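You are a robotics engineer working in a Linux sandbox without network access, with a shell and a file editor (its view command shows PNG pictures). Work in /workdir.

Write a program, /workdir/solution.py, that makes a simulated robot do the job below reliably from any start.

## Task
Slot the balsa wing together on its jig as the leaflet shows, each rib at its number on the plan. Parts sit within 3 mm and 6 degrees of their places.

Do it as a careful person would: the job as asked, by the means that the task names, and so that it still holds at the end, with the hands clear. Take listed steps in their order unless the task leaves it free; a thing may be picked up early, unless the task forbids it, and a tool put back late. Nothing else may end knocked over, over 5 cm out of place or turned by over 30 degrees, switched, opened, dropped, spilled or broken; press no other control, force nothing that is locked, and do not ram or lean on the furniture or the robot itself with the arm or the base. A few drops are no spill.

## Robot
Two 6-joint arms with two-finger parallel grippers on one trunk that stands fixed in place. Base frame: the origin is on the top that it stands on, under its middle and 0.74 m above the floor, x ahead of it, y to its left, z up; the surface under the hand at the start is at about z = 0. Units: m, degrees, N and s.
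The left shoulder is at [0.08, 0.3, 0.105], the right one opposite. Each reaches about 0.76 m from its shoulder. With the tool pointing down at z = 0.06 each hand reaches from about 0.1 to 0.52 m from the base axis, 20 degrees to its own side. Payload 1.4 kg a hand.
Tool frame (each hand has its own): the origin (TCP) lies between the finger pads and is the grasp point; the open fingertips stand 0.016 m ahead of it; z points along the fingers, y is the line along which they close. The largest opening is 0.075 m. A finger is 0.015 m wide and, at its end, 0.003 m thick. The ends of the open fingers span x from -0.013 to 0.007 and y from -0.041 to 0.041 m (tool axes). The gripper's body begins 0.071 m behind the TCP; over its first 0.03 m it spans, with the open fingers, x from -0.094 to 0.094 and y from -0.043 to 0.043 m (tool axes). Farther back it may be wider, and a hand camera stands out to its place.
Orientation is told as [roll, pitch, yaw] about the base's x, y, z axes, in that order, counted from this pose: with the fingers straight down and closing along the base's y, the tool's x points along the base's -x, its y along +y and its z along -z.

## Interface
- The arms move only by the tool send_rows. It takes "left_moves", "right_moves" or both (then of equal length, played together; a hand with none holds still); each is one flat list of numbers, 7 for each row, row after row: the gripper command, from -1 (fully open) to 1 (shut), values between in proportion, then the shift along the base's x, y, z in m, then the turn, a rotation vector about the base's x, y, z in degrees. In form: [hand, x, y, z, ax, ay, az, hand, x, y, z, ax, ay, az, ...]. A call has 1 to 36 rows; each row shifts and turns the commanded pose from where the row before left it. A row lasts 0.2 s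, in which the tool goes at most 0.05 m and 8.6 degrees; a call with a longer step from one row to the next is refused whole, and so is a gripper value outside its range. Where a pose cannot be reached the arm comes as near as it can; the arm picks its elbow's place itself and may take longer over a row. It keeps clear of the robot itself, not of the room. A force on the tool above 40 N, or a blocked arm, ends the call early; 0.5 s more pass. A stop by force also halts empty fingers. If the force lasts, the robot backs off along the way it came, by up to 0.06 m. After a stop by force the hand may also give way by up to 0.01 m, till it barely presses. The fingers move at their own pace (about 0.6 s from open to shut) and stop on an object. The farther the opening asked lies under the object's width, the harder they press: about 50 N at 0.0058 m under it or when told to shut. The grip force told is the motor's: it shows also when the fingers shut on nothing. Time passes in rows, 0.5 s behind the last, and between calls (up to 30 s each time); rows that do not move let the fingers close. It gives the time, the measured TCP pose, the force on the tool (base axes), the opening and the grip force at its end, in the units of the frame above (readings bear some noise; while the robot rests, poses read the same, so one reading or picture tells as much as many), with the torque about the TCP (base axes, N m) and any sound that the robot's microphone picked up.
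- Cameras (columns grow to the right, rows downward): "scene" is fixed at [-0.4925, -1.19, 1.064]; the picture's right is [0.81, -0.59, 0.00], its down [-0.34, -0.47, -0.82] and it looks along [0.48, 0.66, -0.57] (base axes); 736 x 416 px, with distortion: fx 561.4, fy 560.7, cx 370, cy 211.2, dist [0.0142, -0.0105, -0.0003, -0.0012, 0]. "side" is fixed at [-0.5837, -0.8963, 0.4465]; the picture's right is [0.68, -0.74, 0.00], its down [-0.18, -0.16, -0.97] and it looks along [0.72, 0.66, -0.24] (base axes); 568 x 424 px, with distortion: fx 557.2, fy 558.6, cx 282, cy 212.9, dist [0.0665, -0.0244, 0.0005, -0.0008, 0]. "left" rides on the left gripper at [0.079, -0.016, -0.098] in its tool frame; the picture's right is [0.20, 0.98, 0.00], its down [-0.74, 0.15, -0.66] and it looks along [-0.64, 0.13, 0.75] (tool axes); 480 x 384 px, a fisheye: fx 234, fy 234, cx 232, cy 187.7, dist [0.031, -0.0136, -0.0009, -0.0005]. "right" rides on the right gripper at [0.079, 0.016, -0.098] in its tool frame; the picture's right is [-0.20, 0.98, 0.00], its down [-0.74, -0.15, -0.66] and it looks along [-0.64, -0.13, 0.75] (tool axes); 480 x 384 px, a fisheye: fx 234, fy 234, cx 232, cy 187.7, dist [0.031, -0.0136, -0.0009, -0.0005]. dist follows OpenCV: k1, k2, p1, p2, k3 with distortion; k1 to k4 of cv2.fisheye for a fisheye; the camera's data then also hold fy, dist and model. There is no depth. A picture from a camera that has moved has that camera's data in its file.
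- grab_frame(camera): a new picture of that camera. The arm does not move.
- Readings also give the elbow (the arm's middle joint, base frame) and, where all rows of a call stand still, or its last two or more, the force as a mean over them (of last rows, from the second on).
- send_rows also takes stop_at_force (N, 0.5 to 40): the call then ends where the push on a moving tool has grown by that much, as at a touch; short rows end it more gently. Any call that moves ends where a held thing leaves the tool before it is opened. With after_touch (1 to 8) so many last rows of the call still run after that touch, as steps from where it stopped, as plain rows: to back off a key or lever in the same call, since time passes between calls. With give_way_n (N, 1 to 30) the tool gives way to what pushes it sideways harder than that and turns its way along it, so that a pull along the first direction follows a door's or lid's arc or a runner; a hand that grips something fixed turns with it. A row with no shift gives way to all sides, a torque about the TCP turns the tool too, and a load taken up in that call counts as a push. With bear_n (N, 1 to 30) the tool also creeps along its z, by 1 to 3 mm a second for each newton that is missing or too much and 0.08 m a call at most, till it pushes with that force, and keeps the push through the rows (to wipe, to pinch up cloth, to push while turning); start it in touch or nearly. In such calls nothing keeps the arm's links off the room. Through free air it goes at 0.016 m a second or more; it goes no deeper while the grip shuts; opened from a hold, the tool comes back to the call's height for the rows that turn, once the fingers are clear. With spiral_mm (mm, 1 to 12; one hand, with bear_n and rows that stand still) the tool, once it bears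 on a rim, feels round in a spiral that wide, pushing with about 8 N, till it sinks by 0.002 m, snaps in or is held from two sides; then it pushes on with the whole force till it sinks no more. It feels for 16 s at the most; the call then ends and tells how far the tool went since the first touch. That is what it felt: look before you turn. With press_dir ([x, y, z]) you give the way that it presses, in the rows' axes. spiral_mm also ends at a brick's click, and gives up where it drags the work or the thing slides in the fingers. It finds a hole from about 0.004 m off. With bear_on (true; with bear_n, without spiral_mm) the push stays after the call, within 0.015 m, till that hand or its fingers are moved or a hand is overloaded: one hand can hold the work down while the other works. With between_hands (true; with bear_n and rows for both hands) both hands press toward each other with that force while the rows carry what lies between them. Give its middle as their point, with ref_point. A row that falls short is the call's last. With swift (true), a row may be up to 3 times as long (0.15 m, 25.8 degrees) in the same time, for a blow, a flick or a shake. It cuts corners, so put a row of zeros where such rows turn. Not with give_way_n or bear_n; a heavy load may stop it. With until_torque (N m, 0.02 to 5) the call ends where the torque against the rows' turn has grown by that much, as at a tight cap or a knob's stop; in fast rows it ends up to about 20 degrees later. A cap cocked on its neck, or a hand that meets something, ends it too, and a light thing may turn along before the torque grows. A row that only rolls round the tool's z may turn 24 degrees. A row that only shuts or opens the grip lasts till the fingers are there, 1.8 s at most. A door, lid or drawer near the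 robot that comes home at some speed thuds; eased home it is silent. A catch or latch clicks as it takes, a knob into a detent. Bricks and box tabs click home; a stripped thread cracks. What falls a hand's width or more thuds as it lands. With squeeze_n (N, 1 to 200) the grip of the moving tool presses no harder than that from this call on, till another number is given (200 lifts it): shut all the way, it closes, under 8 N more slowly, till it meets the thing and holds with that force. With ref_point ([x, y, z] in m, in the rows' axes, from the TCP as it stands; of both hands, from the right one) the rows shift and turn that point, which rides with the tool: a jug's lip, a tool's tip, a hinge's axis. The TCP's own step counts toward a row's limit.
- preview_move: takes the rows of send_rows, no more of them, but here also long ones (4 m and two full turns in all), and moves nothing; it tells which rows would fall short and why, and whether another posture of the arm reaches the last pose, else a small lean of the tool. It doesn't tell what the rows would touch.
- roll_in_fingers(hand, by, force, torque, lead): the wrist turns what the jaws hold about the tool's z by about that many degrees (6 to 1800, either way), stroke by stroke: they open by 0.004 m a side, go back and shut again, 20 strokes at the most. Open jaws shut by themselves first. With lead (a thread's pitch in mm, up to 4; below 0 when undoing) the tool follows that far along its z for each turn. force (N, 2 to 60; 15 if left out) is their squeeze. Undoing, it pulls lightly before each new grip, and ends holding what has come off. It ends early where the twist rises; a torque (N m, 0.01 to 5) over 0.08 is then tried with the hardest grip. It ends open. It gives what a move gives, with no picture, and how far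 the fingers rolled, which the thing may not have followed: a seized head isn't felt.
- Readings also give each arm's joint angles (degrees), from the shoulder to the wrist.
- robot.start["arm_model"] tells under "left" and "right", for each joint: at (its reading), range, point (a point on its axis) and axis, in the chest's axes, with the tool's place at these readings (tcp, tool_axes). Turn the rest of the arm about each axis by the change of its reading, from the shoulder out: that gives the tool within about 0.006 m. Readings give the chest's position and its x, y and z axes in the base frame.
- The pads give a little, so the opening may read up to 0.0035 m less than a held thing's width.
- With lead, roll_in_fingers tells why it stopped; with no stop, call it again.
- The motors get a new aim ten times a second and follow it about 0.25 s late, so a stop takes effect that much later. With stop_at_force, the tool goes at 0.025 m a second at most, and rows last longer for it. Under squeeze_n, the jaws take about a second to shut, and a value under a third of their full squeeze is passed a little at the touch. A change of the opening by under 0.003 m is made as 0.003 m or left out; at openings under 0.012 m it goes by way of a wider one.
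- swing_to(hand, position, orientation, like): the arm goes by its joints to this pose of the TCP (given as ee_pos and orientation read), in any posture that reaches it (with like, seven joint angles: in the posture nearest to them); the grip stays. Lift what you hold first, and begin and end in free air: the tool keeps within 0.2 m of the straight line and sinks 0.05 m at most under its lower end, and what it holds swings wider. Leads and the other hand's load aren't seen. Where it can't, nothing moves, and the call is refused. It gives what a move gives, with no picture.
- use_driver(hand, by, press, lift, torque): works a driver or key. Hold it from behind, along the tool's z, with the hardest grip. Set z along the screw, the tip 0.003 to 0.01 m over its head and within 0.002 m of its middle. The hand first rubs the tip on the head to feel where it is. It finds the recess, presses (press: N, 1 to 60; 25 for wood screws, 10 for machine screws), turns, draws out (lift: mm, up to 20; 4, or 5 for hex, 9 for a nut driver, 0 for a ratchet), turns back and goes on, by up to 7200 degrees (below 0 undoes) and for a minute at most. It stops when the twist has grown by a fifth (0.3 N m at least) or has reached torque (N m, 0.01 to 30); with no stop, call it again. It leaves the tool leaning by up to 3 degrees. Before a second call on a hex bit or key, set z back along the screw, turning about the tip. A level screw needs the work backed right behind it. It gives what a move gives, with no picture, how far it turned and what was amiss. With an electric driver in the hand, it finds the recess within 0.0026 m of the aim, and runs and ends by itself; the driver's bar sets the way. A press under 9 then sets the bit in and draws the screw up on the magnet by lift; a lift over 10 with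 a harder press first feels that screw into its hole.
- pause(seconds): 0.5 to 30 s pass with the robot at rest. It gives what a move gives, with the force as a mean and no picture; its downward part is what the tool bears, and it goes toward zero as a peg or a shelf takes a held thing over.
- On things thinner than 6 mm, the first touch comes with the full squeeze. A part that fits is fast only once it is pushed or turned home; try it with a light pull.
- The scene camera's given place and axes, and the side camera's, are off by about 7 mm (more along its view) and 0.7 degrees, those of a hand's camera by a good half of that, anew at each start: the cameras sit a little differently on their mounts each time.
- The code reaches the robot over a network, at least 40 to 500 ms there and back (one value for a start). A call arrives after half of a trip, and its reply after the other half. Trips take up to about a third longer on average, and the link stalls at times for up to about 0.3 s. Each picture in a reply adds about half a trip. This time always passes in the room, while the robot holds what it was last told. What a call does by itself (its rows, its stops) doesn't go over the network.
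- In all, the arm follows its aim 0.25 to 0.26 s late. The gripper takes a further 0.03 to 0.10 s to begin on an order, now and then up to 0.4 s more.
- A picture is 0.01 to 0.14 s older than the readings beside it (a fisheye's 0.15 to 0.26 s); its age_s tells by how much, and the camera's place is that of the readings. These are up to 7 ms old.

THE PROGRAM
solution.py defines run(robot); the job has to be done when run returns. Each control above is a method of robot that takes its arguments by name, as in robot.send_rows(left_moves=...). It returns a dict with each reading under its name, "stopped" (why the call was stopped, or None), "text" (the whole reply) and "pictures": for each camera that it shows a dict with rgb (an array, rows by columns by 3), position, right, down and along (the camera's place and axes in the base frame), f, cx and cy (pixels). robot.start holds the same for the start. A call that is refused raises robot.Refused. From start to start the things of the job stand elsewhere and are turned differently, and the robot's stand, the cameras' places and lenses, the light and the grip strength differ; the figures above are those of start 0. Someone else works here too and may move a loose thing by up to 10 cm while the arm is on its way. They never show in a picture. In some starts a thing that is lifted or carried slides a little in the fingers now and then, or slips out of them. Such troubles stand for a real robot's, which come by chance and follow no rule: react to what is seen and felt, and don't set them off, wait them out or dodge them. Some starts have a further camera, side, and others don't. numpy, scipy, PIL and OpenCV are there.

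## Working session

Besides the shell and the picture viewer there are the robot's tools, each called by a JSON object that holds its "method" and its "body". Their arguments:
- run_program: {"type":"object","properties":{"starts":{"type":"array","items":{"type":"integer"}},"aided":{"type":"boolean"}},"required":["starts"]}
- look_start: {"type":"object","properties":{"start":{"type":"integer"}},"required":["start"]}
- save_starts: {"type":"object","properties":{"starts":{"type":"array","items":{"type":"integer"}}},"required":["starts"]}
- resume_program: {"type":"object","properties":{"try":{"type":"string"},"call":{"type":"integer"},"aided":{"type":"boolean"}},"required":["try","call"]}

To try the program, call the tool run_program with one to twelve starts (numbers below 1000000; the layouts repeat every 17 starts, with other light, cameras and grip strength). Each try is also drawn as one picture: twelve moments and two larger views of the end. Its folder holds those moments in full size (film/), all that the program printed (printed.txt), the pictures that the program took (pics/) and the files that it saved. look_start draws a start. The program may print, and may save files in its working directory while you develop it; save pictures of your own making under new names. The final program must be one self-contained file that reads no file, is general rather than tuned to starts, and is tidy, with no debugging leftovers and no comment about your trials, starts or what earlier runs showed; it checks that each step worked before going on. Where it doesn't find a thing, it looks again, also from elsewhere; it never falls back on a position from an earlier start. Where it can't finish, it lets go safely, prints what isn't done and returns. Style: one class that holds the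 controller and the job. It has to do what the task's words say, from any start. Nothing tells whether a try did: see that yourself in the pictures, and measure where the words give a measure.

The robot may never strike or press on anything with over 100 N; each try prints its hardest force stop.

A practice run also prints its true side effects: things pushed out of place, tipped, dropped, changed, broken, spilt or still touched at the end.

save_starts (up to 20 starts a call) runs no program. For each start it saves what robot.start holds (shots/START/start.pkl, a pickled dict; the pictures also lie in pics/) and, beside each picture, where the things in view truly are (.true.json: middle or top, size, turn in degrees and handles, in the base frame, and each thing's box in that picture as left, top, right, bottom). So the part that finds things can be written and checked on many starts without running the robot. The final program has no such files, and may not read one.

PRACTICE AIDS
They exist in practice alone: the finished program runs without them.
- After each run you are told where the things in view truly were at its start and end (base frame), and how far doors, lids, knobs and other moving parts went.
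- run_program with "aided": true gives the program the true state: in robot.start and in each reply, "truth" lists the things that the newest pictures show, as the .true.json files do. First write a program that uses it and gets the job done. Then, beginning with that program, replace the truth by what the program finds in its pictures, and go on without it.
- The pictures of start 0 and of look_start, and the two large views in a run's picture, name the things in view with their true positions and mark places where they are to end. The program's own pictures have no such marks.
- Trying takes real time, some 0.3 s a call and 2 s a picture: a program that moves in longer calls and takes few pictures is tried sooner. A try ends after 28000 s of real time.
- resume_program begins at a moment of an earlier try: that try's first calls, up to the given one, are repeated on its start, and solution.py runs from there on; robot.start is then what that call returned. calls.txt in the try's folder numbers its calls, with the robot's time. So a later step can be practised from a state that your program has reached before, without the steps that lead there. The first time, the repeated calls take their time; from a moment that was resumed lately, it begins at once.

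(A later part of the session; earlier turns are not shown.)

{"method": "run_program", "body": {"starts": [220,332,353,374,408,327,324,336,364,311,312,387], "aided": true}}

```text
start 220: the program ran to its end; ended at 1418 s after 730 calls; force stops 0; side effects: none; picture: runs/031_start220/film.png
truly, at the start (base frame, m): number one rib middle [0.388, -0.229, 0.018], turned 180.0 degrees; number two rib middle [0.289, -0.226, 0.018], turned -180.0 degrees; number three rib middle [0.454, -0.224, 0.018], turned 180.0 degrees; number four rib middle [0.223, -0.222, 0.018], turned -180.0 degrees; number five rib middle [0.355, -0.22, 0.018], turned -180.0 degrees; number six rib middle [0.487, -0.217, 0.018], turned -180.0 degrees; number seven rib middle [0.256, -0.215, 0.018], turned -180.0 degrees; number eight rib middle [0.421, -0.213, 0.018], turned -180.0 degrees; number nine rib middle [0.322, -0.211, 0.018], turned -180.0 degrees; main spar middle [0.244, 0.065, 0.019], turned -131.0 degrees; rear spar middle [0.384, 0.341, 0.018], turned 1.0 degrees; trailing edge strip middle [0.38, 0.472, 0.016], turned 6.0 degrees; leading edge dowel middle [0.383, 0.386, 0.016], turned 0.0 degrees; top spar middle [0.383, 0.42, 0.016], turned 0.0 degrees; wing tip block middle [0.428, -0.057, 0.008], turned 179.0 degrees; black gear middle [0.343, -0.41, 0.019], turned -90.0 degrees
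truly, at the end (base frame, m): number one rib middle [0.304, 0.25, 0.024], turned -90.0 degrees; number two rib middle [0.302, 0.21, 0.024], turned -90.0 degrees; number three rib middle [0.3, 0.17, 0.024], turned -90.0 degrees; number four rib middle [0.298, 0.13, 0.024], turned -90.0 degrees; number five rib middle [0.295, 0.09, 0.024], turned -90.0 degrees; number six rib middle [0.293, 0.05, 0.024], turned -90.0 degrees; number seven rib middle [0.291, 0.01, 0.024], turned -90.0 degrees; number eight rib middle [0.289, -0.03, 0.024], turned -90.0 degrees; number nine rib middle [0.287, -0.07, 0.024], turned -90.0 degrees; main spar middle [0.271, 0.087, 0.019], turned -90.0 degrees; rear spar middle [0.317, 0.087, 0.018], turned -90.0 degrees; trailing edge strip middle [0.365, 0.093, 0.016], turned -90.0 degrees; leading edge dowel middle [0.24, 0.093, 0.019], turned -90.0 degrees; top spar middle [0.271, 0.093, 0.033], turned -90.0 degrees; wing tip block middle [0.295, -0.089, 0.02], turned -90.0 degrees; ball bearing middle [0.233, -0.41, 0.017], turned -90.0 degrees
The wing is slotted together.
calls 730 sim 1418.1 cpu 138 wall 2256

start 332: the program ran to its end; ended at 1382 s after 704 calls; force stops 0; side effects: none; picture: runs/031_start332/film.png
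truly, at the start (base frame, m): number one rib middle [0.388, -0.229, 0.018], turned 180.0 degrees; number two rib middle [0.289, -0.226, 0.018], turned -180.0 degrees; number three rib middle [0.454, -0.224, 0.018], turned 180.0 degrees; number four rib middle [0.223, -0.222, 0.018], turned -180.0 degrees; number five rib middle [0.355, -0.22, 0.018], turned -180.0 degrees; number six rib middle [0.487, -0.217, 0.018], turned -180.0 degrees; number seven rib middle [0.256, -0.215, 0.018], turned -180.0 degrees; number eight rib middle [0.421, -0.213, 0.018], turned -180.0 degrees; number nine rib middle [0.322, -0.211, 0.018], turned -180.0 degrees; main spar middle [0.292, 0.214, 0.019], turned 13.0 degrees; rear spar middle [0.381, 0.354, 0.018], turned 0.0 degrees; trailing edge strip middle [0.38, 0.472, 0.016], turned 6.0 degrees; leading edge dowel middle [0.383, 0.386, 0.016], turned 0.0 degrees; top spar middle [0.383, 0.42, 0.016], turned 0.0 degrees; wing tip block middle [0.454, 0.011, 0.008], turned 0.0 degrees; black gear middle [0.343, -0.41, 0.019], turned -90.0 degrees
truly, at the end (base frame, m): number one rib middle [0.305, 0.25, 0.024], turned -90.0 degrees; number two rib middle [0.303, 0.21, 0.024], turned -90.0 degrees; number three rib middle [0.301, 0.17, 0.024], turned -90.0 degrees; number four rib middle [0.298, 0.13, 0.024], turned -90.0 degrees; number five rib middle [0.296, 0.09, 0.024], turned -90.0 degrees; number six rib middle [0.294, 0.05, 0.024], turned -90.0 degrees; number seven rib middle [0.292, 0.01, 0.024], turned -90.0 degrees; number eight rib middle [0.289, -0.03, 0.024], turned -90.0 degrees; number nine rib middle [0.287, -0.07, 0.024], turned -90.0 degrees; main spar middle [0.271, 0.087, 0.019], turned -90.0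 degrees; rear spar middle [0.317, 0.087, 0.018], turned -90.0 degrees; trailing edge strip middle [0.364, 0.093, 0.016], turned -90.0 degrees; leading edge dowel middle [0.241, 0.094, 0.019], turned -90.0 degrees; top spar middle [0.272, 0.094, 0.033], turned -90.0 degrees; wing tip block middle [0.295, -0.089, 0.02], turned -90.0 degrees; ball bearing middle [0.233, -0.41, 0.017], turned -90.0 degrees
The wing is slotted together.
calls 704 sim 1382.1 cpu 128 wall 2287

start 353: the program ran to its end; ended at 59 s after 14 calls; force stops 0; side effects: none; picture: runs/031_start353/film.png
truly, at the start (base frame, m): number one rib middle [0.388, -0.229, 0.018], turned 180.0 degrees; number two rib middle [0.289, -0.226, 0.018], turned -180.0 degrees; number three rib middle [0.454, -0.224, 0.018], turned 180.0 degrees; number four rib middle [0.223, -0.222, 0.018], turned -180.0 degrees; number five rib middle [0.355, -0.22, 0.018], turned -180.0 degrees; number six rib middle [0.487, -0.217, 0.018], turned -180.0 degrees; number seven rib middle [0.256, -0.215, 0.018], turned -180.0 degrees; number eight rib middle [0.421, -0.213, 0.018], turned -180.0 degrees; number nine rib middle [0.322, -0.211, 0.018], turned -180.0 degrees; main spar middle [0.327, 0.186, 0.019], turned -159.0 degrees; rear spar middle [0.381, 0.354, 0.018], turned 0.0 degrees; trailing edge strip middle [0.38, 0.472, 0.016], turned 6.0 degrees; leading edge dowel middle [0.383, 0.386, 0.016], turned 0.0 degrees; top spar middle [0.383, 0.42, 0.016], turned 0.0 degrees; wing tip block middle [0.458, 0.028, 0.008], turned -171.0 degrees; black gear middle [0.343, -0.41, 0.019], turned -90.0 degrees
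truly, at the end (base frame, m): number one rib middle [0.388, -0.229, 0.018], turned 180.0 degrees; number two rib middle [0.289, -0.226, 0.018], turned -180.0 degrees; number three rib middle [0.454, -0.224, 0.018], turned 180.0 degrees; number four rib middle [0.223, -0.222, 0.018], turned -180.0 degrees; number five rib middle [0.355, -0.22, 0.018], turned -180.0 degrees; number six rib middle [0.487, -0.217, 0.018], turned -180.0 degrees; number seven rib middle [0.256, -0.215, 0.018], turned -180.0 degrees; number eight rib middle [0.421, -0.213, 0.018], turned -180.0 degrees; number nine rib middle [0.322, -0.211, 0.018], turned -180.0 degrees; main spar middle [0.327, 0.186, 0.019], turned -159.0 degrees; rear spar middle [0.381, 0.354, 0.018], turned 0.0 degrees; trailing edge strip middle [0.38, 0.472, 0.016], turned 6.0 degrees; leading edge dowel middle [0.383, 0.386, 0.016], turned 0.0 degrees; top spar middle [0.383, 0.42, 0.016], turned 0.0 degrees; wing tip block middle [0.458, 0.028, 0.008], turned -171.0 degrees; ball bearing middle [0.233, -0.41, 0.017], turned -90.0 degrees
Not done, for the jig isn't to be seen. Left to fit: main spar, rear spar, trailing edge, rib 1, rib 2, rib 3, rib 4, rib 5, rib 6, rib 7, rib 8, rib 9, tip block, dowel, top spar.
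calls 14 sim 58.6 cpu 33 wall 134

start 374: the program ran to its end; ended at 1333 s after 614 calls; force stops 0; side effects: none; picture: runs/031_start374/film.png
truly, at the start (base frame, m): number one rib middle [0.388, -0.329, 0.018], turned 180.0 degrees; number two rib middle [0.289, -0.326, 0.018], turned -180.0 degrees; number three rib middle [0.454, -0.324, 0.018], turned 180.0 degrees; number four rib middle [0.223, -0.322, 0.018], turned -180.0 degrees; number five rib middle [0.355, -0.32, 0.018], turned -180.0 degrees; number six rib middle [0.487, -0.317, 0.018], turned -180.0 degrees; number seven rib middle [0.256, -0.315, 0.018], turned -180.0 degrees; number eight rib middle [0.421, -0.313, 0.018], turned -180.0 degrees; number nine rib middle [0.322, -0.311, 0.018], turned -180.0 degrees; main spar middle [0.261, 0.022, 0.019], turned 129.0 degrees; rear spar middle [0.381, 0.254, 0.018], turned 0.0 degrees; trailing edge strip middle [0.38, 0.372, 0.016], turned 6.0 degrees; leading edge dowel middle [0.383, 0.286, 0.016], turned 0.0 degrees; top spar middle [0.383, 0.32, 0.016], turned 0.0 degrees; wing tip block middle [0.452, -0.018, 0.008], turned 9.0 degrees; black gear middle [0.343, -0.51, 0.019], turned -90.0 degrees
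truly, at the end (base frame, m): number one rib middle [0.305, 0.15, 0.024], turned -90.0 degrees; number two rib middle [0.302, 0.11, 0.024], turned -90.0 degrees; number three rib middle [0.3, 0.07, 0.024], turned -90.0 degrees; number four rib middle [0.298, 0.03, 0.024], turned -90.0 degrees; number five rib middle [0.295, -0.01, 0.024], turned -90.0 degrees; number six rib middle [0.293, -0.05, 0.024], turned -90.0 degrees; number seven rib middle [0.291, -0.09, 0.024], turned -90.0 degrees; number eight rib middle [0.289, -0.13, 0.024], turned -90.0 degrees; number nine rib middle [0.286, -0.17, 0.024], turned -90.0 degrees; main spar middle [0.271, -0.013, 0.019], turned -90.0 degrees; rear spar middle [0.317, -0.013, 0.018], turned -90.0 degrees; trailing edge strip middle [0.365, -0.007, 0.016], turned -90.0 degrees; leading edge dowel middle [0.24, -0.006, 0.019], turned -90.0 degrees; top spar middle [0.271, -0.007, 0.033], turned -90.0 degrees; wing tip block middle [0.296, -0.188, 0.02], turned -90.0 degrees; ball bearing middle [0.233, -0.51, 0.017], turned -90.0 degrees
The wing is slotted together.
calls 614 sim 1332.4 cpu 118 wall 2094

start 408: the program ran to its end; ended at 1166 s after 574 calls; force stops 0; side effects: none; picture: runs/031_start408/film.png
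truly, at the start (base frame, m): number one rib middle [0.388, -0.329, 0.018], turned 180.0 degrees; number two rib middle [0.289, -0.326, 0.018], turned -180.0 degrees; number three rib middle [0.454, -0.324, 0.018], turned 180.0 degrees; number four rib middle [0.223, -0.322, 0.018], turned -180.0 degrees; number five rib middle [0.355, -0.32, 0.018], turned -180.0 degrees; number six rib middle [0.487, -0.317, 0.018], turned -180.0 degrees; number seven rib middle [0.256, -0.315, 0.018], turned -180.0 degrees; number eight rib middle [0.421, -0.313, 0.018], turned -180.0 degrees; number nine rib middle [0.322, -0.311, 0.018], turned -180.0 degrees; main spar middle [0.261, 0.022, 0.019], turned 129.0 degrees; rear spar middle [0.381, 0.254, 0.018], turned 0.0 degrees; trailing edge strip middle [0.38, 0.372, 0.016], turned 6.0 degrees; leading edge dowel middle [0.383, 0.286, 0.016], turned 0.0 degrees; top spar middle [0.383, 0.32, 0.016], turned 0.0 degrees; wing tip block middle [0.452, -0.018, 0.008], turned 9.0 degrees; black gear middle [0.343, -0.51, 0.019], turned -90.0 degrees
truly, at the end (base frame, m): number one rib middle [0.304, 0.15, 0.024], turned -90.0 degrees; number two rib middle [0.302, 0.11, 0.024], turned -90.0 degrees; number three rib middle [0.299, 0.071, 0.024], turned -90.0 degrees; number four rib middle [0.297, 0.031, 0.024], turned -90.0 degrees; number five rib middle [0.295, -0.009, 0.024], turned -90.0 degrees; number six rib middle [0.293, -0.05, 0.024], turned -90.0 degrees; number seven rib middle [0.291, -0.09, 0.024], turned -90.0 degrees; number eight rib middle [0.288, -0.13, 0.024], turned -90.0 degrees; number nine rib middle [0.286, -0.17, 0.024], turned -90.0 degrees; main spar middle [0.271, -0.013, 0.019], turned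 -90.0 degrees; rear spar middle [0.317, -0.013, 0.018], turned -90.0 degrees; trailing edge strip middle [0.364, -0.007, 0.016], turned -90.0 degrees; leading edge dowel middle [0.239, -0.006, 0.019], turned -90.0 degrees; top spar middle [0.271, -0.007, 0.033], turned -90.0 degrees; wing tip block middle [0.296, -0.189, 0.02], turned -90.0 degrees; ball bearing middle [0.233, -0.51, 0.017], turned -90.0 degrees
The wing is slotted together.
calls 574 sim 1165.6 cpu 107 wall 1821

start 327: the program ran to its end; ended at 1461 s after 653 calls; force stops 0; side effects: none; picture: runs/031_start327/film.png
truly, at the start (base frame, m): number one rib middle [0.388, -0.229, 0.018], turned 180.0 degrees; number two rib middle [0.289, -0.226, 0.018], turned -180.0 degrees; number three rib middle [0.454, -0.224, 0.018], turned 180.0 degrees; number four rib middle [0.223, -0.222, 0.018], turned -180.0 degrees; number five rib middle [0.355, -0.22, 0.018], turned -180.0 degrees; number six rib middle [0.487, -0.217, 0.018], turned -180.0 degrees; number seven rib middle [0.256, -0.215, 0.018], turned -180.0 degrees; number eight rib middle [0.421, -0.213, 0.018], turned -180.0 degrees; number nine rib middle [0.322, -0.211, 0.018], turned -180.0 degrees; main spar middle [0.278, 0.097, 0.019], turned 154.0 degrees; rear spar middle [0.381, 0.354, 0.018], turned 0.0 degrees; trailing edge strip middle [0.38, 0.472, 0.016], turned 6.0 degrees; leading edge dowel middle [0.383, 0.386, 0.016], turned 0.0 degrees; top spar middle [0.383, 0.42, 0.016], turned 0.0 degrees; wing tip block middle [0.469, -0.053, 0.008], turned -3.0 degrees; black gear middle [0.343, -0.41, 0.019], turned -90.0 degrees
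truly, at the end (base frame, m): number one rib middle [0.305, 0.25, 0.024], turned -90.0 degrees; number two rib middle [0.302, 0.21, 0.024], turned -90.0 degrees; number three rib middle [0.3, 0.17, 0.024], turned -90.0 degrees; number four rib middle [0.298, 0.13, 0.024], turned -90.0 degrees; number five rib middle [0.296, 0.09, 0.024], turned -90.0 degrees; number six rib middle [0.294, 0.05, 0.024], turned -90.0 degrees; number seven rib middle [0.292, 0.01, 0.024], turned -90.0 degrees; number eight rib middle [0.289, -0.03, 0.024], turned -90.0 degrees; number nine rib middle [0.287, -0.07, 0.024], turned -90.0 degrees; main spar middle [0.271, 0.087, 0.019], turned -90.0 degrees; rear spar middle [0.317, 0.087, 0.018], turned -90.0 degrees; trailing edge strip middle [0.365, 0.093, 0.016], turned -90.0 degrees; leading edge dowel middle [0.24, 0.094, 0.019], turned -90.0 degrees; top spar middle [0.272, 0.093, 0.033], turned -90.0 degrees; wing tip block middle [0.295, -0.089, 0.02], turned -90.0 degrees; ball bearing middle [0.233, -0.41, 0.017], turned -90.0 degrees
The wing is slotted together.
calls 653 sim 1460.7 cpu 124 wall 2328

start 324: the program ran to its end; ended at 1238 s after 585 calls; force stops 0; side effects: none; picture: runs/031_start324/film.png
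truly, at the start (base frame, m): number one rib middle [0.388, -0.329, 0.018], turned 180.0 degrees; number two rib middle [0.289, -0.326, 0.018], turned -180.0 degrees; number three rib middle [0.454, -0.324, 0.018], turned 180.0 degrees; number four rib middle [0.223, -0.322, 0.018], turned -180.0 degrees; number five rib middle [0.355, -0.32, 0.018], turned -180.0 degrees; number six rib middle [0.487, -0.317, 0.018], turned -180.0 degrees; number seven rib middle [0.256, -0.315, 0.018], turned -180.0 degrees; number eight rib middle [0.421, -0.313, 0.018], turned -180.0 degrees; number nine rib middle [0.322, -0.311, 0.018], turned -180.0 degrees; main spar middle [0.357, 0.058, 0.019], turned -82.0 degrees; rear spar middle [0.381, 0.254, 0.018], turned 0.0 degrees; trailing edge strip middle [0.38, 0.372, 0.016], turned 6.0 degrees; leading edge dowel middle [0.383, 0.286, 0.016], turned 0.0 degrees; top spar middle [0.383, 0.32, 0.016], turned 0.0 degrees; wing tip block middle [0.476, -0.012, 0.008], turned -5.0 degrees; black gear middle [0.343, -0.51, 0.019], turned -90.0 degrees
truly, at the end (base frame, m): number one rib middle [0.305, 0.15, 0.024], turned -90.0 degrees; number two rib middle [0.302, 0.11, 0.024], turned -90.0 degrees; number three rib middle [0.3, 0.07, 0.024], turned -90.0 degrees; number four rib middle [0.298, 0.03, 0.024], turned -90.0 degrees; number five rib middle [0.296, -0.01, 0.024], turned -90.0 degrees; number six rib middle [0.294, -0.05, 0.024], turned -90.0 degrees; number seven rib middle [0.291, -0.09, 0.024], turned -90.0 degrees; number eight rib middle [0.289, -0.13, 0.024], turned -90.0 degrees; number nine rib middle [0.287, -0.17, 0.024], turned -90.0 degrees; main spar middle [0.271, -0.013, 0.019], turned -90.0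 degrees; rear spar middle [0.317, -0.013, 0.018], turned -90.0 degrees; trailing edge strip middle [0.365, -0.007, 0.016], turned -90.0 degrees; leading edge dowel middle [0.24, -0.007, 0.019], turned -90.0 degrees; top spar middle [0.272, -0.007, 0.033], turned -90.0 degrees; wing tip block middle [0.295, -0.188, 0.02], turned -89.0 degrees; brass gear middle [0.288, -0.51, 0.019], turned -90.0 degrees
The wing is slotted together.
calls 585 sim 1238.1 cpu 113 wall 1922

start 336: the program ran to its end; ended at 1418 s after 716 calls; force stops 0; side effects: none; picture: runs/031_start336/film.png
truly, at the start (base frame, m): number one rib middle [0.388, -0.229, 0.018], turned 180.0 degrees; number two rib middle [0.289, -0.226, 0.018], turned -180.0 degrees; number three rib middle [0.454, -0.224, 0.018], turned 180.0 degrees; number four rib middle [0.223, -0.222, 0.018], turned -180.0 degrees; number five rib middle [0.355, -0.22, 0.018], turned -180.0 degrees; number six rib middle [0.487, -0.217, 0.018], turned -180.0 degrees; number seven rib middle [0.256, -0.215, 0.018], turned -180.0 degrees; number eight rib middle [0.421, -0.213, 0.018], turned -180.0 degrees; number nine rib middle [0.322, -0.211, 0.018], turned -180.0 degrees; main spar middle [0.327, 0.186, 0.019], turned -159.0 degrees; rear spar middle [0.381, 0.354, 0.018], turned 0.0 degrees; trailing edge strip middle [0.38, 0.472, 0.016], turned 6.0 degrees; leading edge dowel middle [0.383, 0.386, 0.016], turned 0.0 degrees; top spar middle [0.383, 0.42, 0.016], turned 0.0 degrees; wing tip block middle [0.458, 0.028, 0.008], turned -171.0 degrees; black gear middle [0.343, -0.41, 0.019], turned -90.0 degrees
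truly, at the end (base frame, m): number one rib middle [0.305, 0.25, 0.024], turned -90.0 degrees; number two rib middle [0.302, 0.21, 0.024], turned -90.0 degrees; number three rib middle [0.3, 0.17, 0.024], turned -90.0 degrees; number four rib middle [0.298, 0.13, 0.024], turned -90.0 degrees; number five rib middle [0.296, 0.09, 0.024], turned -90.0 degrees; number six rib middle [0.294, 0.05, 0.024], turned -90.0 degrees; number seven rib middle [0.291, 0.01, 0.024], turned -90.0 degrees; number eight rib middle [0.289, -0.03, 0.024], turned -90.0 degrees; number nine rib middle [0.287, -0.07, 0.024], turned -90.0 degrees; main spar middle [0.271, 0.087, 0.019], turned -90.0 degrees; rear spar middle [0.317, 0.087, 0.018], turned -90.0 degrees; trailing edge strip middle [0.365, 0.093, 0.016], turned -90.0 degrees; leading edge dowel middle [0.24, 0.094, 0.019], turned -90.0 degrees; top spar middle [0.271, 0.094, 0.033], turned -90.0 degrees; wing tip block middle [0.295, -0.089, 0.02], turned -90.0 degrees; ball bearing middle [0.233, -0.41, 0.017], turned -90.0 degrees
the right arm stopped: stopped in row 2 (right hand): the held thing left the tool; the commanded pose is now the measured one
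The wing is slotted together.
calls 716 sim 1418.2 cpu 163 wall 2357

start 364: the program ran to its end; ended at 1599 s after 698 calls; force stops 0; side effects: none; picture: runs/031_start364/film.png
truly, at the start (base frame, m): number one rib middle [0.388, -0.229, 0.018], turned 180.0 degrees; number two rib middle [0.289, -0.226, 0.018], turned -180.0 degrees; number three rib middle [0.454, -0.224, 0.018], turned 180.0 degrees; number four rib middle [0.223, -0.222, 0.018], turned -180.0 degrees; number five rib middle [0.355, -0.22, 0.018], turned -180.0 degrees; number six rib middle [0.487, -0.217, 0.018], turned -180.0 degrees; number seven rib middle [0.256, -0.215, 0.018], turned -180.0 degrees; number eight rib middle [0.421, -0.213, 0.018], turned -180.0 degrees; number nine rib middle [0.322, -0.211, 0.018], turned -180.0 degrees; main spar middle [0.296, 0.096, 0.019], turned 118.0 degrees; rear spar middle [0.381, 0.354, 0.018], turned 0.0 degrees; trailing edge strip middle [0.38, 0.472, 0.016], turned 6.0 degrees; leading edge dowel middle [0.383, 0.386, 0.016], turned 0.0 degrees; top spar middle [0.383, 0.42, 0.016], turned 0.0 degrees; wing tip block middle [0.465, 0.028, 0.008], turned 3.0 degrees; black gear middle [0.343, -0.41, 0.019], turned -90.0 degrees
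truly, at the end (base frame, m): number one rib middle [0.305, 0.25, 0.024], turned -90.0 degrees; number two rib middle [0.303, 0.21, 0.024], turned -90.0 degrees; number three rib middle [0.301, 0.17, 0.024], turned -90.0 degrees; number four rib middle [0.298, 0.13, 0.024], turned -90.0 degrees; number five rib middle [0.296, 0.09, 0.024], turned -90.0 degrees; number six rib middle [0.294, 0.05, 0.024], turned -90.0 degrees; number seven rib middle [0.292, 0.011, 0.024], turned -90.0 degrees; number eight rib middle [0.289, -0.029, 0.024], turned -90.0 degrees; number nine rib middle [0.287, -0.069, 0.024], turned -90.0 degrees; main spar middle [0.271, 0.087, 0.019], turned -90.0 degrees; rear spar middle [0.317, 0.087, 0.018], turned -90.0 degrees; trailing edge strip middle [0.365, 0.093, 0.016], turned -90.0 degrees; leading edge dowel middle [0.241, 0.093, 0.019], turned -90.0 degrees; top spar middle [0.272, 0.094, 0.033], turned -90.0 degrees; wing tip block middle [0.296, -0.089, 0.02], turned -89.0 degrees; ball bearing middle [0.233, -0.41, 0.017], turned -90.0 degrees
The wing is slotted together.
calls 698 sim 1599.1 cpu 127 wall 2401

start 311: the program ran to its end; ended at 1471 s after 667 calls; force stops 0; side effects: none; picture: runs/031_start311/film.png
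truly, at the start (base frame, m): number one rib middle [0.388, -0.329, 0.018], turned 180.0 degrees; number two rib middle [0.289, -0.326, 0.018], turned -180.0 degrees; number three rib middle [0.454, -0.324, 0.018], turned 180.0 degrees; number four rib middle [0.223, -0.322, 0.018], turned -180.0 degrees; number five rib middle [0.355, -0.32, 0.018], turned -180.0 degrees; number six rib middle [0.487, -0.317, 0.018], turned -180.0 degrees; number seven rib middle [0.256, -0.315, 0.018], turned -180.0 degrees; number eight rib middle [0.421, -0.313, 0.018], turned -180.0 degrees; number nine rib middle [0.322, -0.311, 0.018], turned -180.0 degrees; main spar middle [0.201, 0.088, 0.018], turned -35.0 degrees; rear spar middle [0.383, 0.239, 0.018], turned 1.0 degrees; trailing edge strip middle [0.38, 0.372, 0.016], turned 6.0 degrees; leading edge dowel middle [0.383, 0.286, 0.016], turned 0.0 degrees; top spar middle [0.383, 0.32, 0.016], turned 0.0 degrees; wing tip block middle [0.456, -0.147, 0.008], turned -14.0 degrees; black gear middle [0.343, -0.51, 0.019], turned -90.0 degrees
truly, at the end (base frame, m): number one rib middle [0.304, 0.15, 0.024], turned -90.0 degrees; number two rib middle [0.302, 0.11, 0.024], turned -90.0 degrees; number three rib middle [0.3, 0.07, 0.024], turned -90.0 degrees; number four rib middle [0.297, 0.03, 0.024], turned -90.0 degrees; number five rib middle [0.295, -0.01, 0.024], turned -90.0 degrees; number six rib middle [0.293, -0.05, 0.024], turned -90.0 degrees; number seven rib middle [0.291, -0.09, 0.024], turned -90.0 degrees; number eight rib middle [0.288, -0.13, 0.024], turned -90.0 degrees; number nine rib middle [0.286, -0.17, 0.024], turned -90.0 degrees; main spar middle [0.271, -0.013, 0.019], turned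 -90.0 degrees; rear spar middle [0.317, -0.013, 0.018], turned -90.0 degrees; trailing edge strip middle [0.364, -0.007, 0.016], turned -90.0 degrees; leading edge dowel middle [0.24, -0.007, 0.019], turned -90.0 degrees; top spar middle [0.271, -0.007, 0.033], turned -90.0 degrees; wing tip block middle [0.295, -0.189, 0.02], turned -91.0 degrees; ball bearing middle [0.233, -0.51, 0.017], turned -90.0 degrees
The wing is slotted together.
calls 667 sim 1470.8 cpu 141 wall 2398

start 312: the program ran to its end; ended at 1547 s after 753 calls; force stops 0; side effects: none; picture: runs/031_start312/film.png
truly, at the start (base frame, m): number one rib middle [0.388, -0.229, 0.018], turned 180.0 degrees; number two rib middle [0.289, -0.226, 0.018], turned -180.0 degrees; number three rib middle [0.454, -0.224, 0.018], turned 180.0 degrees; number four rib middle [0.223, -0.222, 0.018], turned -180.0 degrees; number five rib middle [0.355, -0.22, 0.018], turned -180.0 degrees; number six rib middle [0.487, -0.217, 0.018], turned -180.0 degrees; number seven rib middle [0.256, -0.215, 0.018], turned -180.0 degrees; number eight rib middle [0.421, -0.213, 0.018], turned -180.0 degrees; number nine rib middle [0.322, -0.211, 0.018], turned -180.0 degrees; main spar middle [0.321, 0.02, 0.019], turned 125.0 degrees; rear spar middle [0.381, 0.354, 0.018], turned 0.0 degrees; trailing edge strip middle [0.38, 0.472, 0.016], turned 6.0 degrees; leading edge dowel middle [0.383, 0.386, 0.016], turned 0.0 degrees; top spar middle [0.383, 0.42, 0.016], turned 0.0 degrees; wing tip block middle [0.477, 0.021, 0.008], turned 4.0 degrees; black gear middle [0.343, -0.41, 0.019], turned -90.0 degrees
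truly, at the end (base frame, m): number one rib middle [0.304, 0.25, 0.024], turned -90.0 degrees; number two rib middle [0.302, 0.21, 0.024], turned -90.0 degrees; number three rib middle [0.3, 0.17, 0.024], turned -90.0 degrees; number four rib middle [0.298, 0.13, 0.024], turned -90.0 degrees; number five rib middle [0.296, 0.09, 0.024], turned -90.0 degrees; number six rib middle [0.294, 0.05, 0.024], turned -90.0 degrees; number seven rib middle [0.291, 0.01, 0.024], turned -90.0 degrees; number eight rib middle [0.289, -0.03, 0.024], turned -90.0 degrees; number nine rib middle [0.287, -0.07, 0.024], turned -90.0 degrees; main spar middle [0.271, 0.087, 0.019], turned -90.0 degrees; rear spar middle [0.317, 0.087, 0.018], turned -90.0 degrees; trailing edge strip middle [0.365, 0.093, 0.016], turned -90.0 degrees; leading edge dowel middle [0.24, 0.094, 0.019], turned -90.0 degrees; top spar middle [0.271, 0.094, 0.033], turned -90.0 degrees; wing tip block middle [0.295, -0.089, 0.02], turned -90.0 degrees; ball bearing middle [0.233, -0.41, 0.017], turned -90.0 degrees
The wing is slotted together.
calls 753 sim 1547.3 cpu 137 wall 2514

start 387: the program ran to its end; ended at 1519 s after 712 calls; force stops 0; side effects: none; picture: runs/031_start387/film.png
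truly, at the start (base frame, m): number one rib middle [0.388, -0.229, 0.018], turned 180.0 degrees; number two rib middle [0.289, -0.226, 0.018], turned -180.0 degrees; number three rib middle [0.454, -0.224, 0.018], turned 180.0 degrees; number four rib middle [0.223, -0.222, 0.018], turned -180.0 degrees; number five rib middle [0.355, -0.22, 0.018], turned -180.0 degrees; number six rib middle [0.487, -0.217, 0.018], turned -180.0 degrees; number seven rib middle [0.256, -0.215, 0.018], turned -180.0 degrees; number eight rib middle [0.421, -0.213, 0.018], turned -180.0 degrees; number nine rib middle [0.322, -0.211, 0.018], turned -180.0 degrees; main spar middle [0.327, 0.186, 0.019], turned -159.0 degrees; rear spar middle [0.381, 0.354, 0.018], turned 0.0 degrees; trailing edge strip middle [0.38, 0.472, 0.016], turned 6.0 degrees; leading edge dowel middle [0.383, 0.386, 0.016], turned 0.0 degrees; top spar middle [0.383, 0.42, 0.016], turned 0.0 degrees; wing tip block middle [0.458, 0.028, 0.008], turned -171.0 degrees; black gear middle [0.343, -0.41, 0.019], turned -90.0 degrees
truly, at the end (base frame, m): number one rib middle [0.305, 0.25, 0.024], turned -90.0 degrees; number two rib middle [0.302, 0.21, 0.024], turned -90.0 degrees; number three rib middle [0.3, 0.17, 0.024], turned -90.0 degrees; number four rib middle [0.298, 0.13, 0.024], turned -90.0 degrees; number five rib middle [0.296, 0.09, 0.024], turned -90.0 degrees; number six rib middle [0.294, 0.05, 0.024], turned -90.0 degrees; number seven rib middle [0.291, 0.01, 0.024], turned -90.0 degrees; number eight rib middle [0.289, -0.03, 0.024], turned -90.0 degrees; number nine rib middle [0.287, -0.07, 0.024], turned -90.0 degrees; main spar middle [0.271, 0.087, 0.019], turned -90.0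 degrees; rear spar middle [0.317, 0.087, 0.018], turned -90.0 degrees; trailing edge strip middle [0.365, 0.093, 0.016], turned -90.0 degrees; leading edge dowel middle [0.24, 0.094, 0.019], turned -90.0 degrees; top spar middle [0.271, 0.094, 0.033], turned -90.0 degrees; wing tip block middle [0.295, -0.089, 0.02], turned -90.0 degrees; ball bearing middle [0.233, -0.41, 0.017], turned -90.0 degrees
The wing is slotted together.
calls 712 sim 1518.8 cpu 126 wall 2395
```

```bash
cd /workdir && cp -r src src_031 && ./mkfinal && cp final.py final_031.py && cat runs/031_start353/dbg.txt | cut -c1-200 | head -80; ls runs/031_start353/pics | head -40
```

```text
1806 lines; longest 127
[3] jig [(0.02, 350, array([308.,  14.,  -8.])), (0.01, 371, array([231.,  22.,   4.])), (0.28, 447, array([269.,  44.,  17.]))]
[5] jig [(0.02, 323, array([196.,  20.,   4.])), (0.02, 347, array([275.,  44.,   4.])), (0.01, 245, array([198.,  62.,   8.]))]
[7] jig [(0.44, 379, array([279.,  76.,   8.])), (0.01, 319, array([246.,  75.,   5.])), (0.01, 313, array([293.,  18.,  -5.]))]
[9] jig [(0.12, 404, array([307.,  68.,  -1.])), (0.01, 372, array([324.,  25.,  -1.])), (0.01, 326, array([393.,  24.,  10.]))]
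[11] jig [(0.01, 332, array([282.,   2.,  12.])), (0.01, 387, array([196.,  10.,   3.])), (0.01, 322, array([260.,  36.,   4.]))]
[13] jig [(0.02, 181, array([344., 134.,   8.])), (0.0, 239, array([449., 143.,   4.])), (0.02, 153, array([271., 176.,  -4.]))]
000_left.json
000_left.png
000_right.json
000_right.png
000_scene.json
000_scene.png
000_side.json
000_side.png
004_left.json
004_left.png
007_left.json
007_left.png
010_left.json
010_left.png
013_left.json
013_left.png
016_left.json
016_left.png
019_left.json
019_left.png
```

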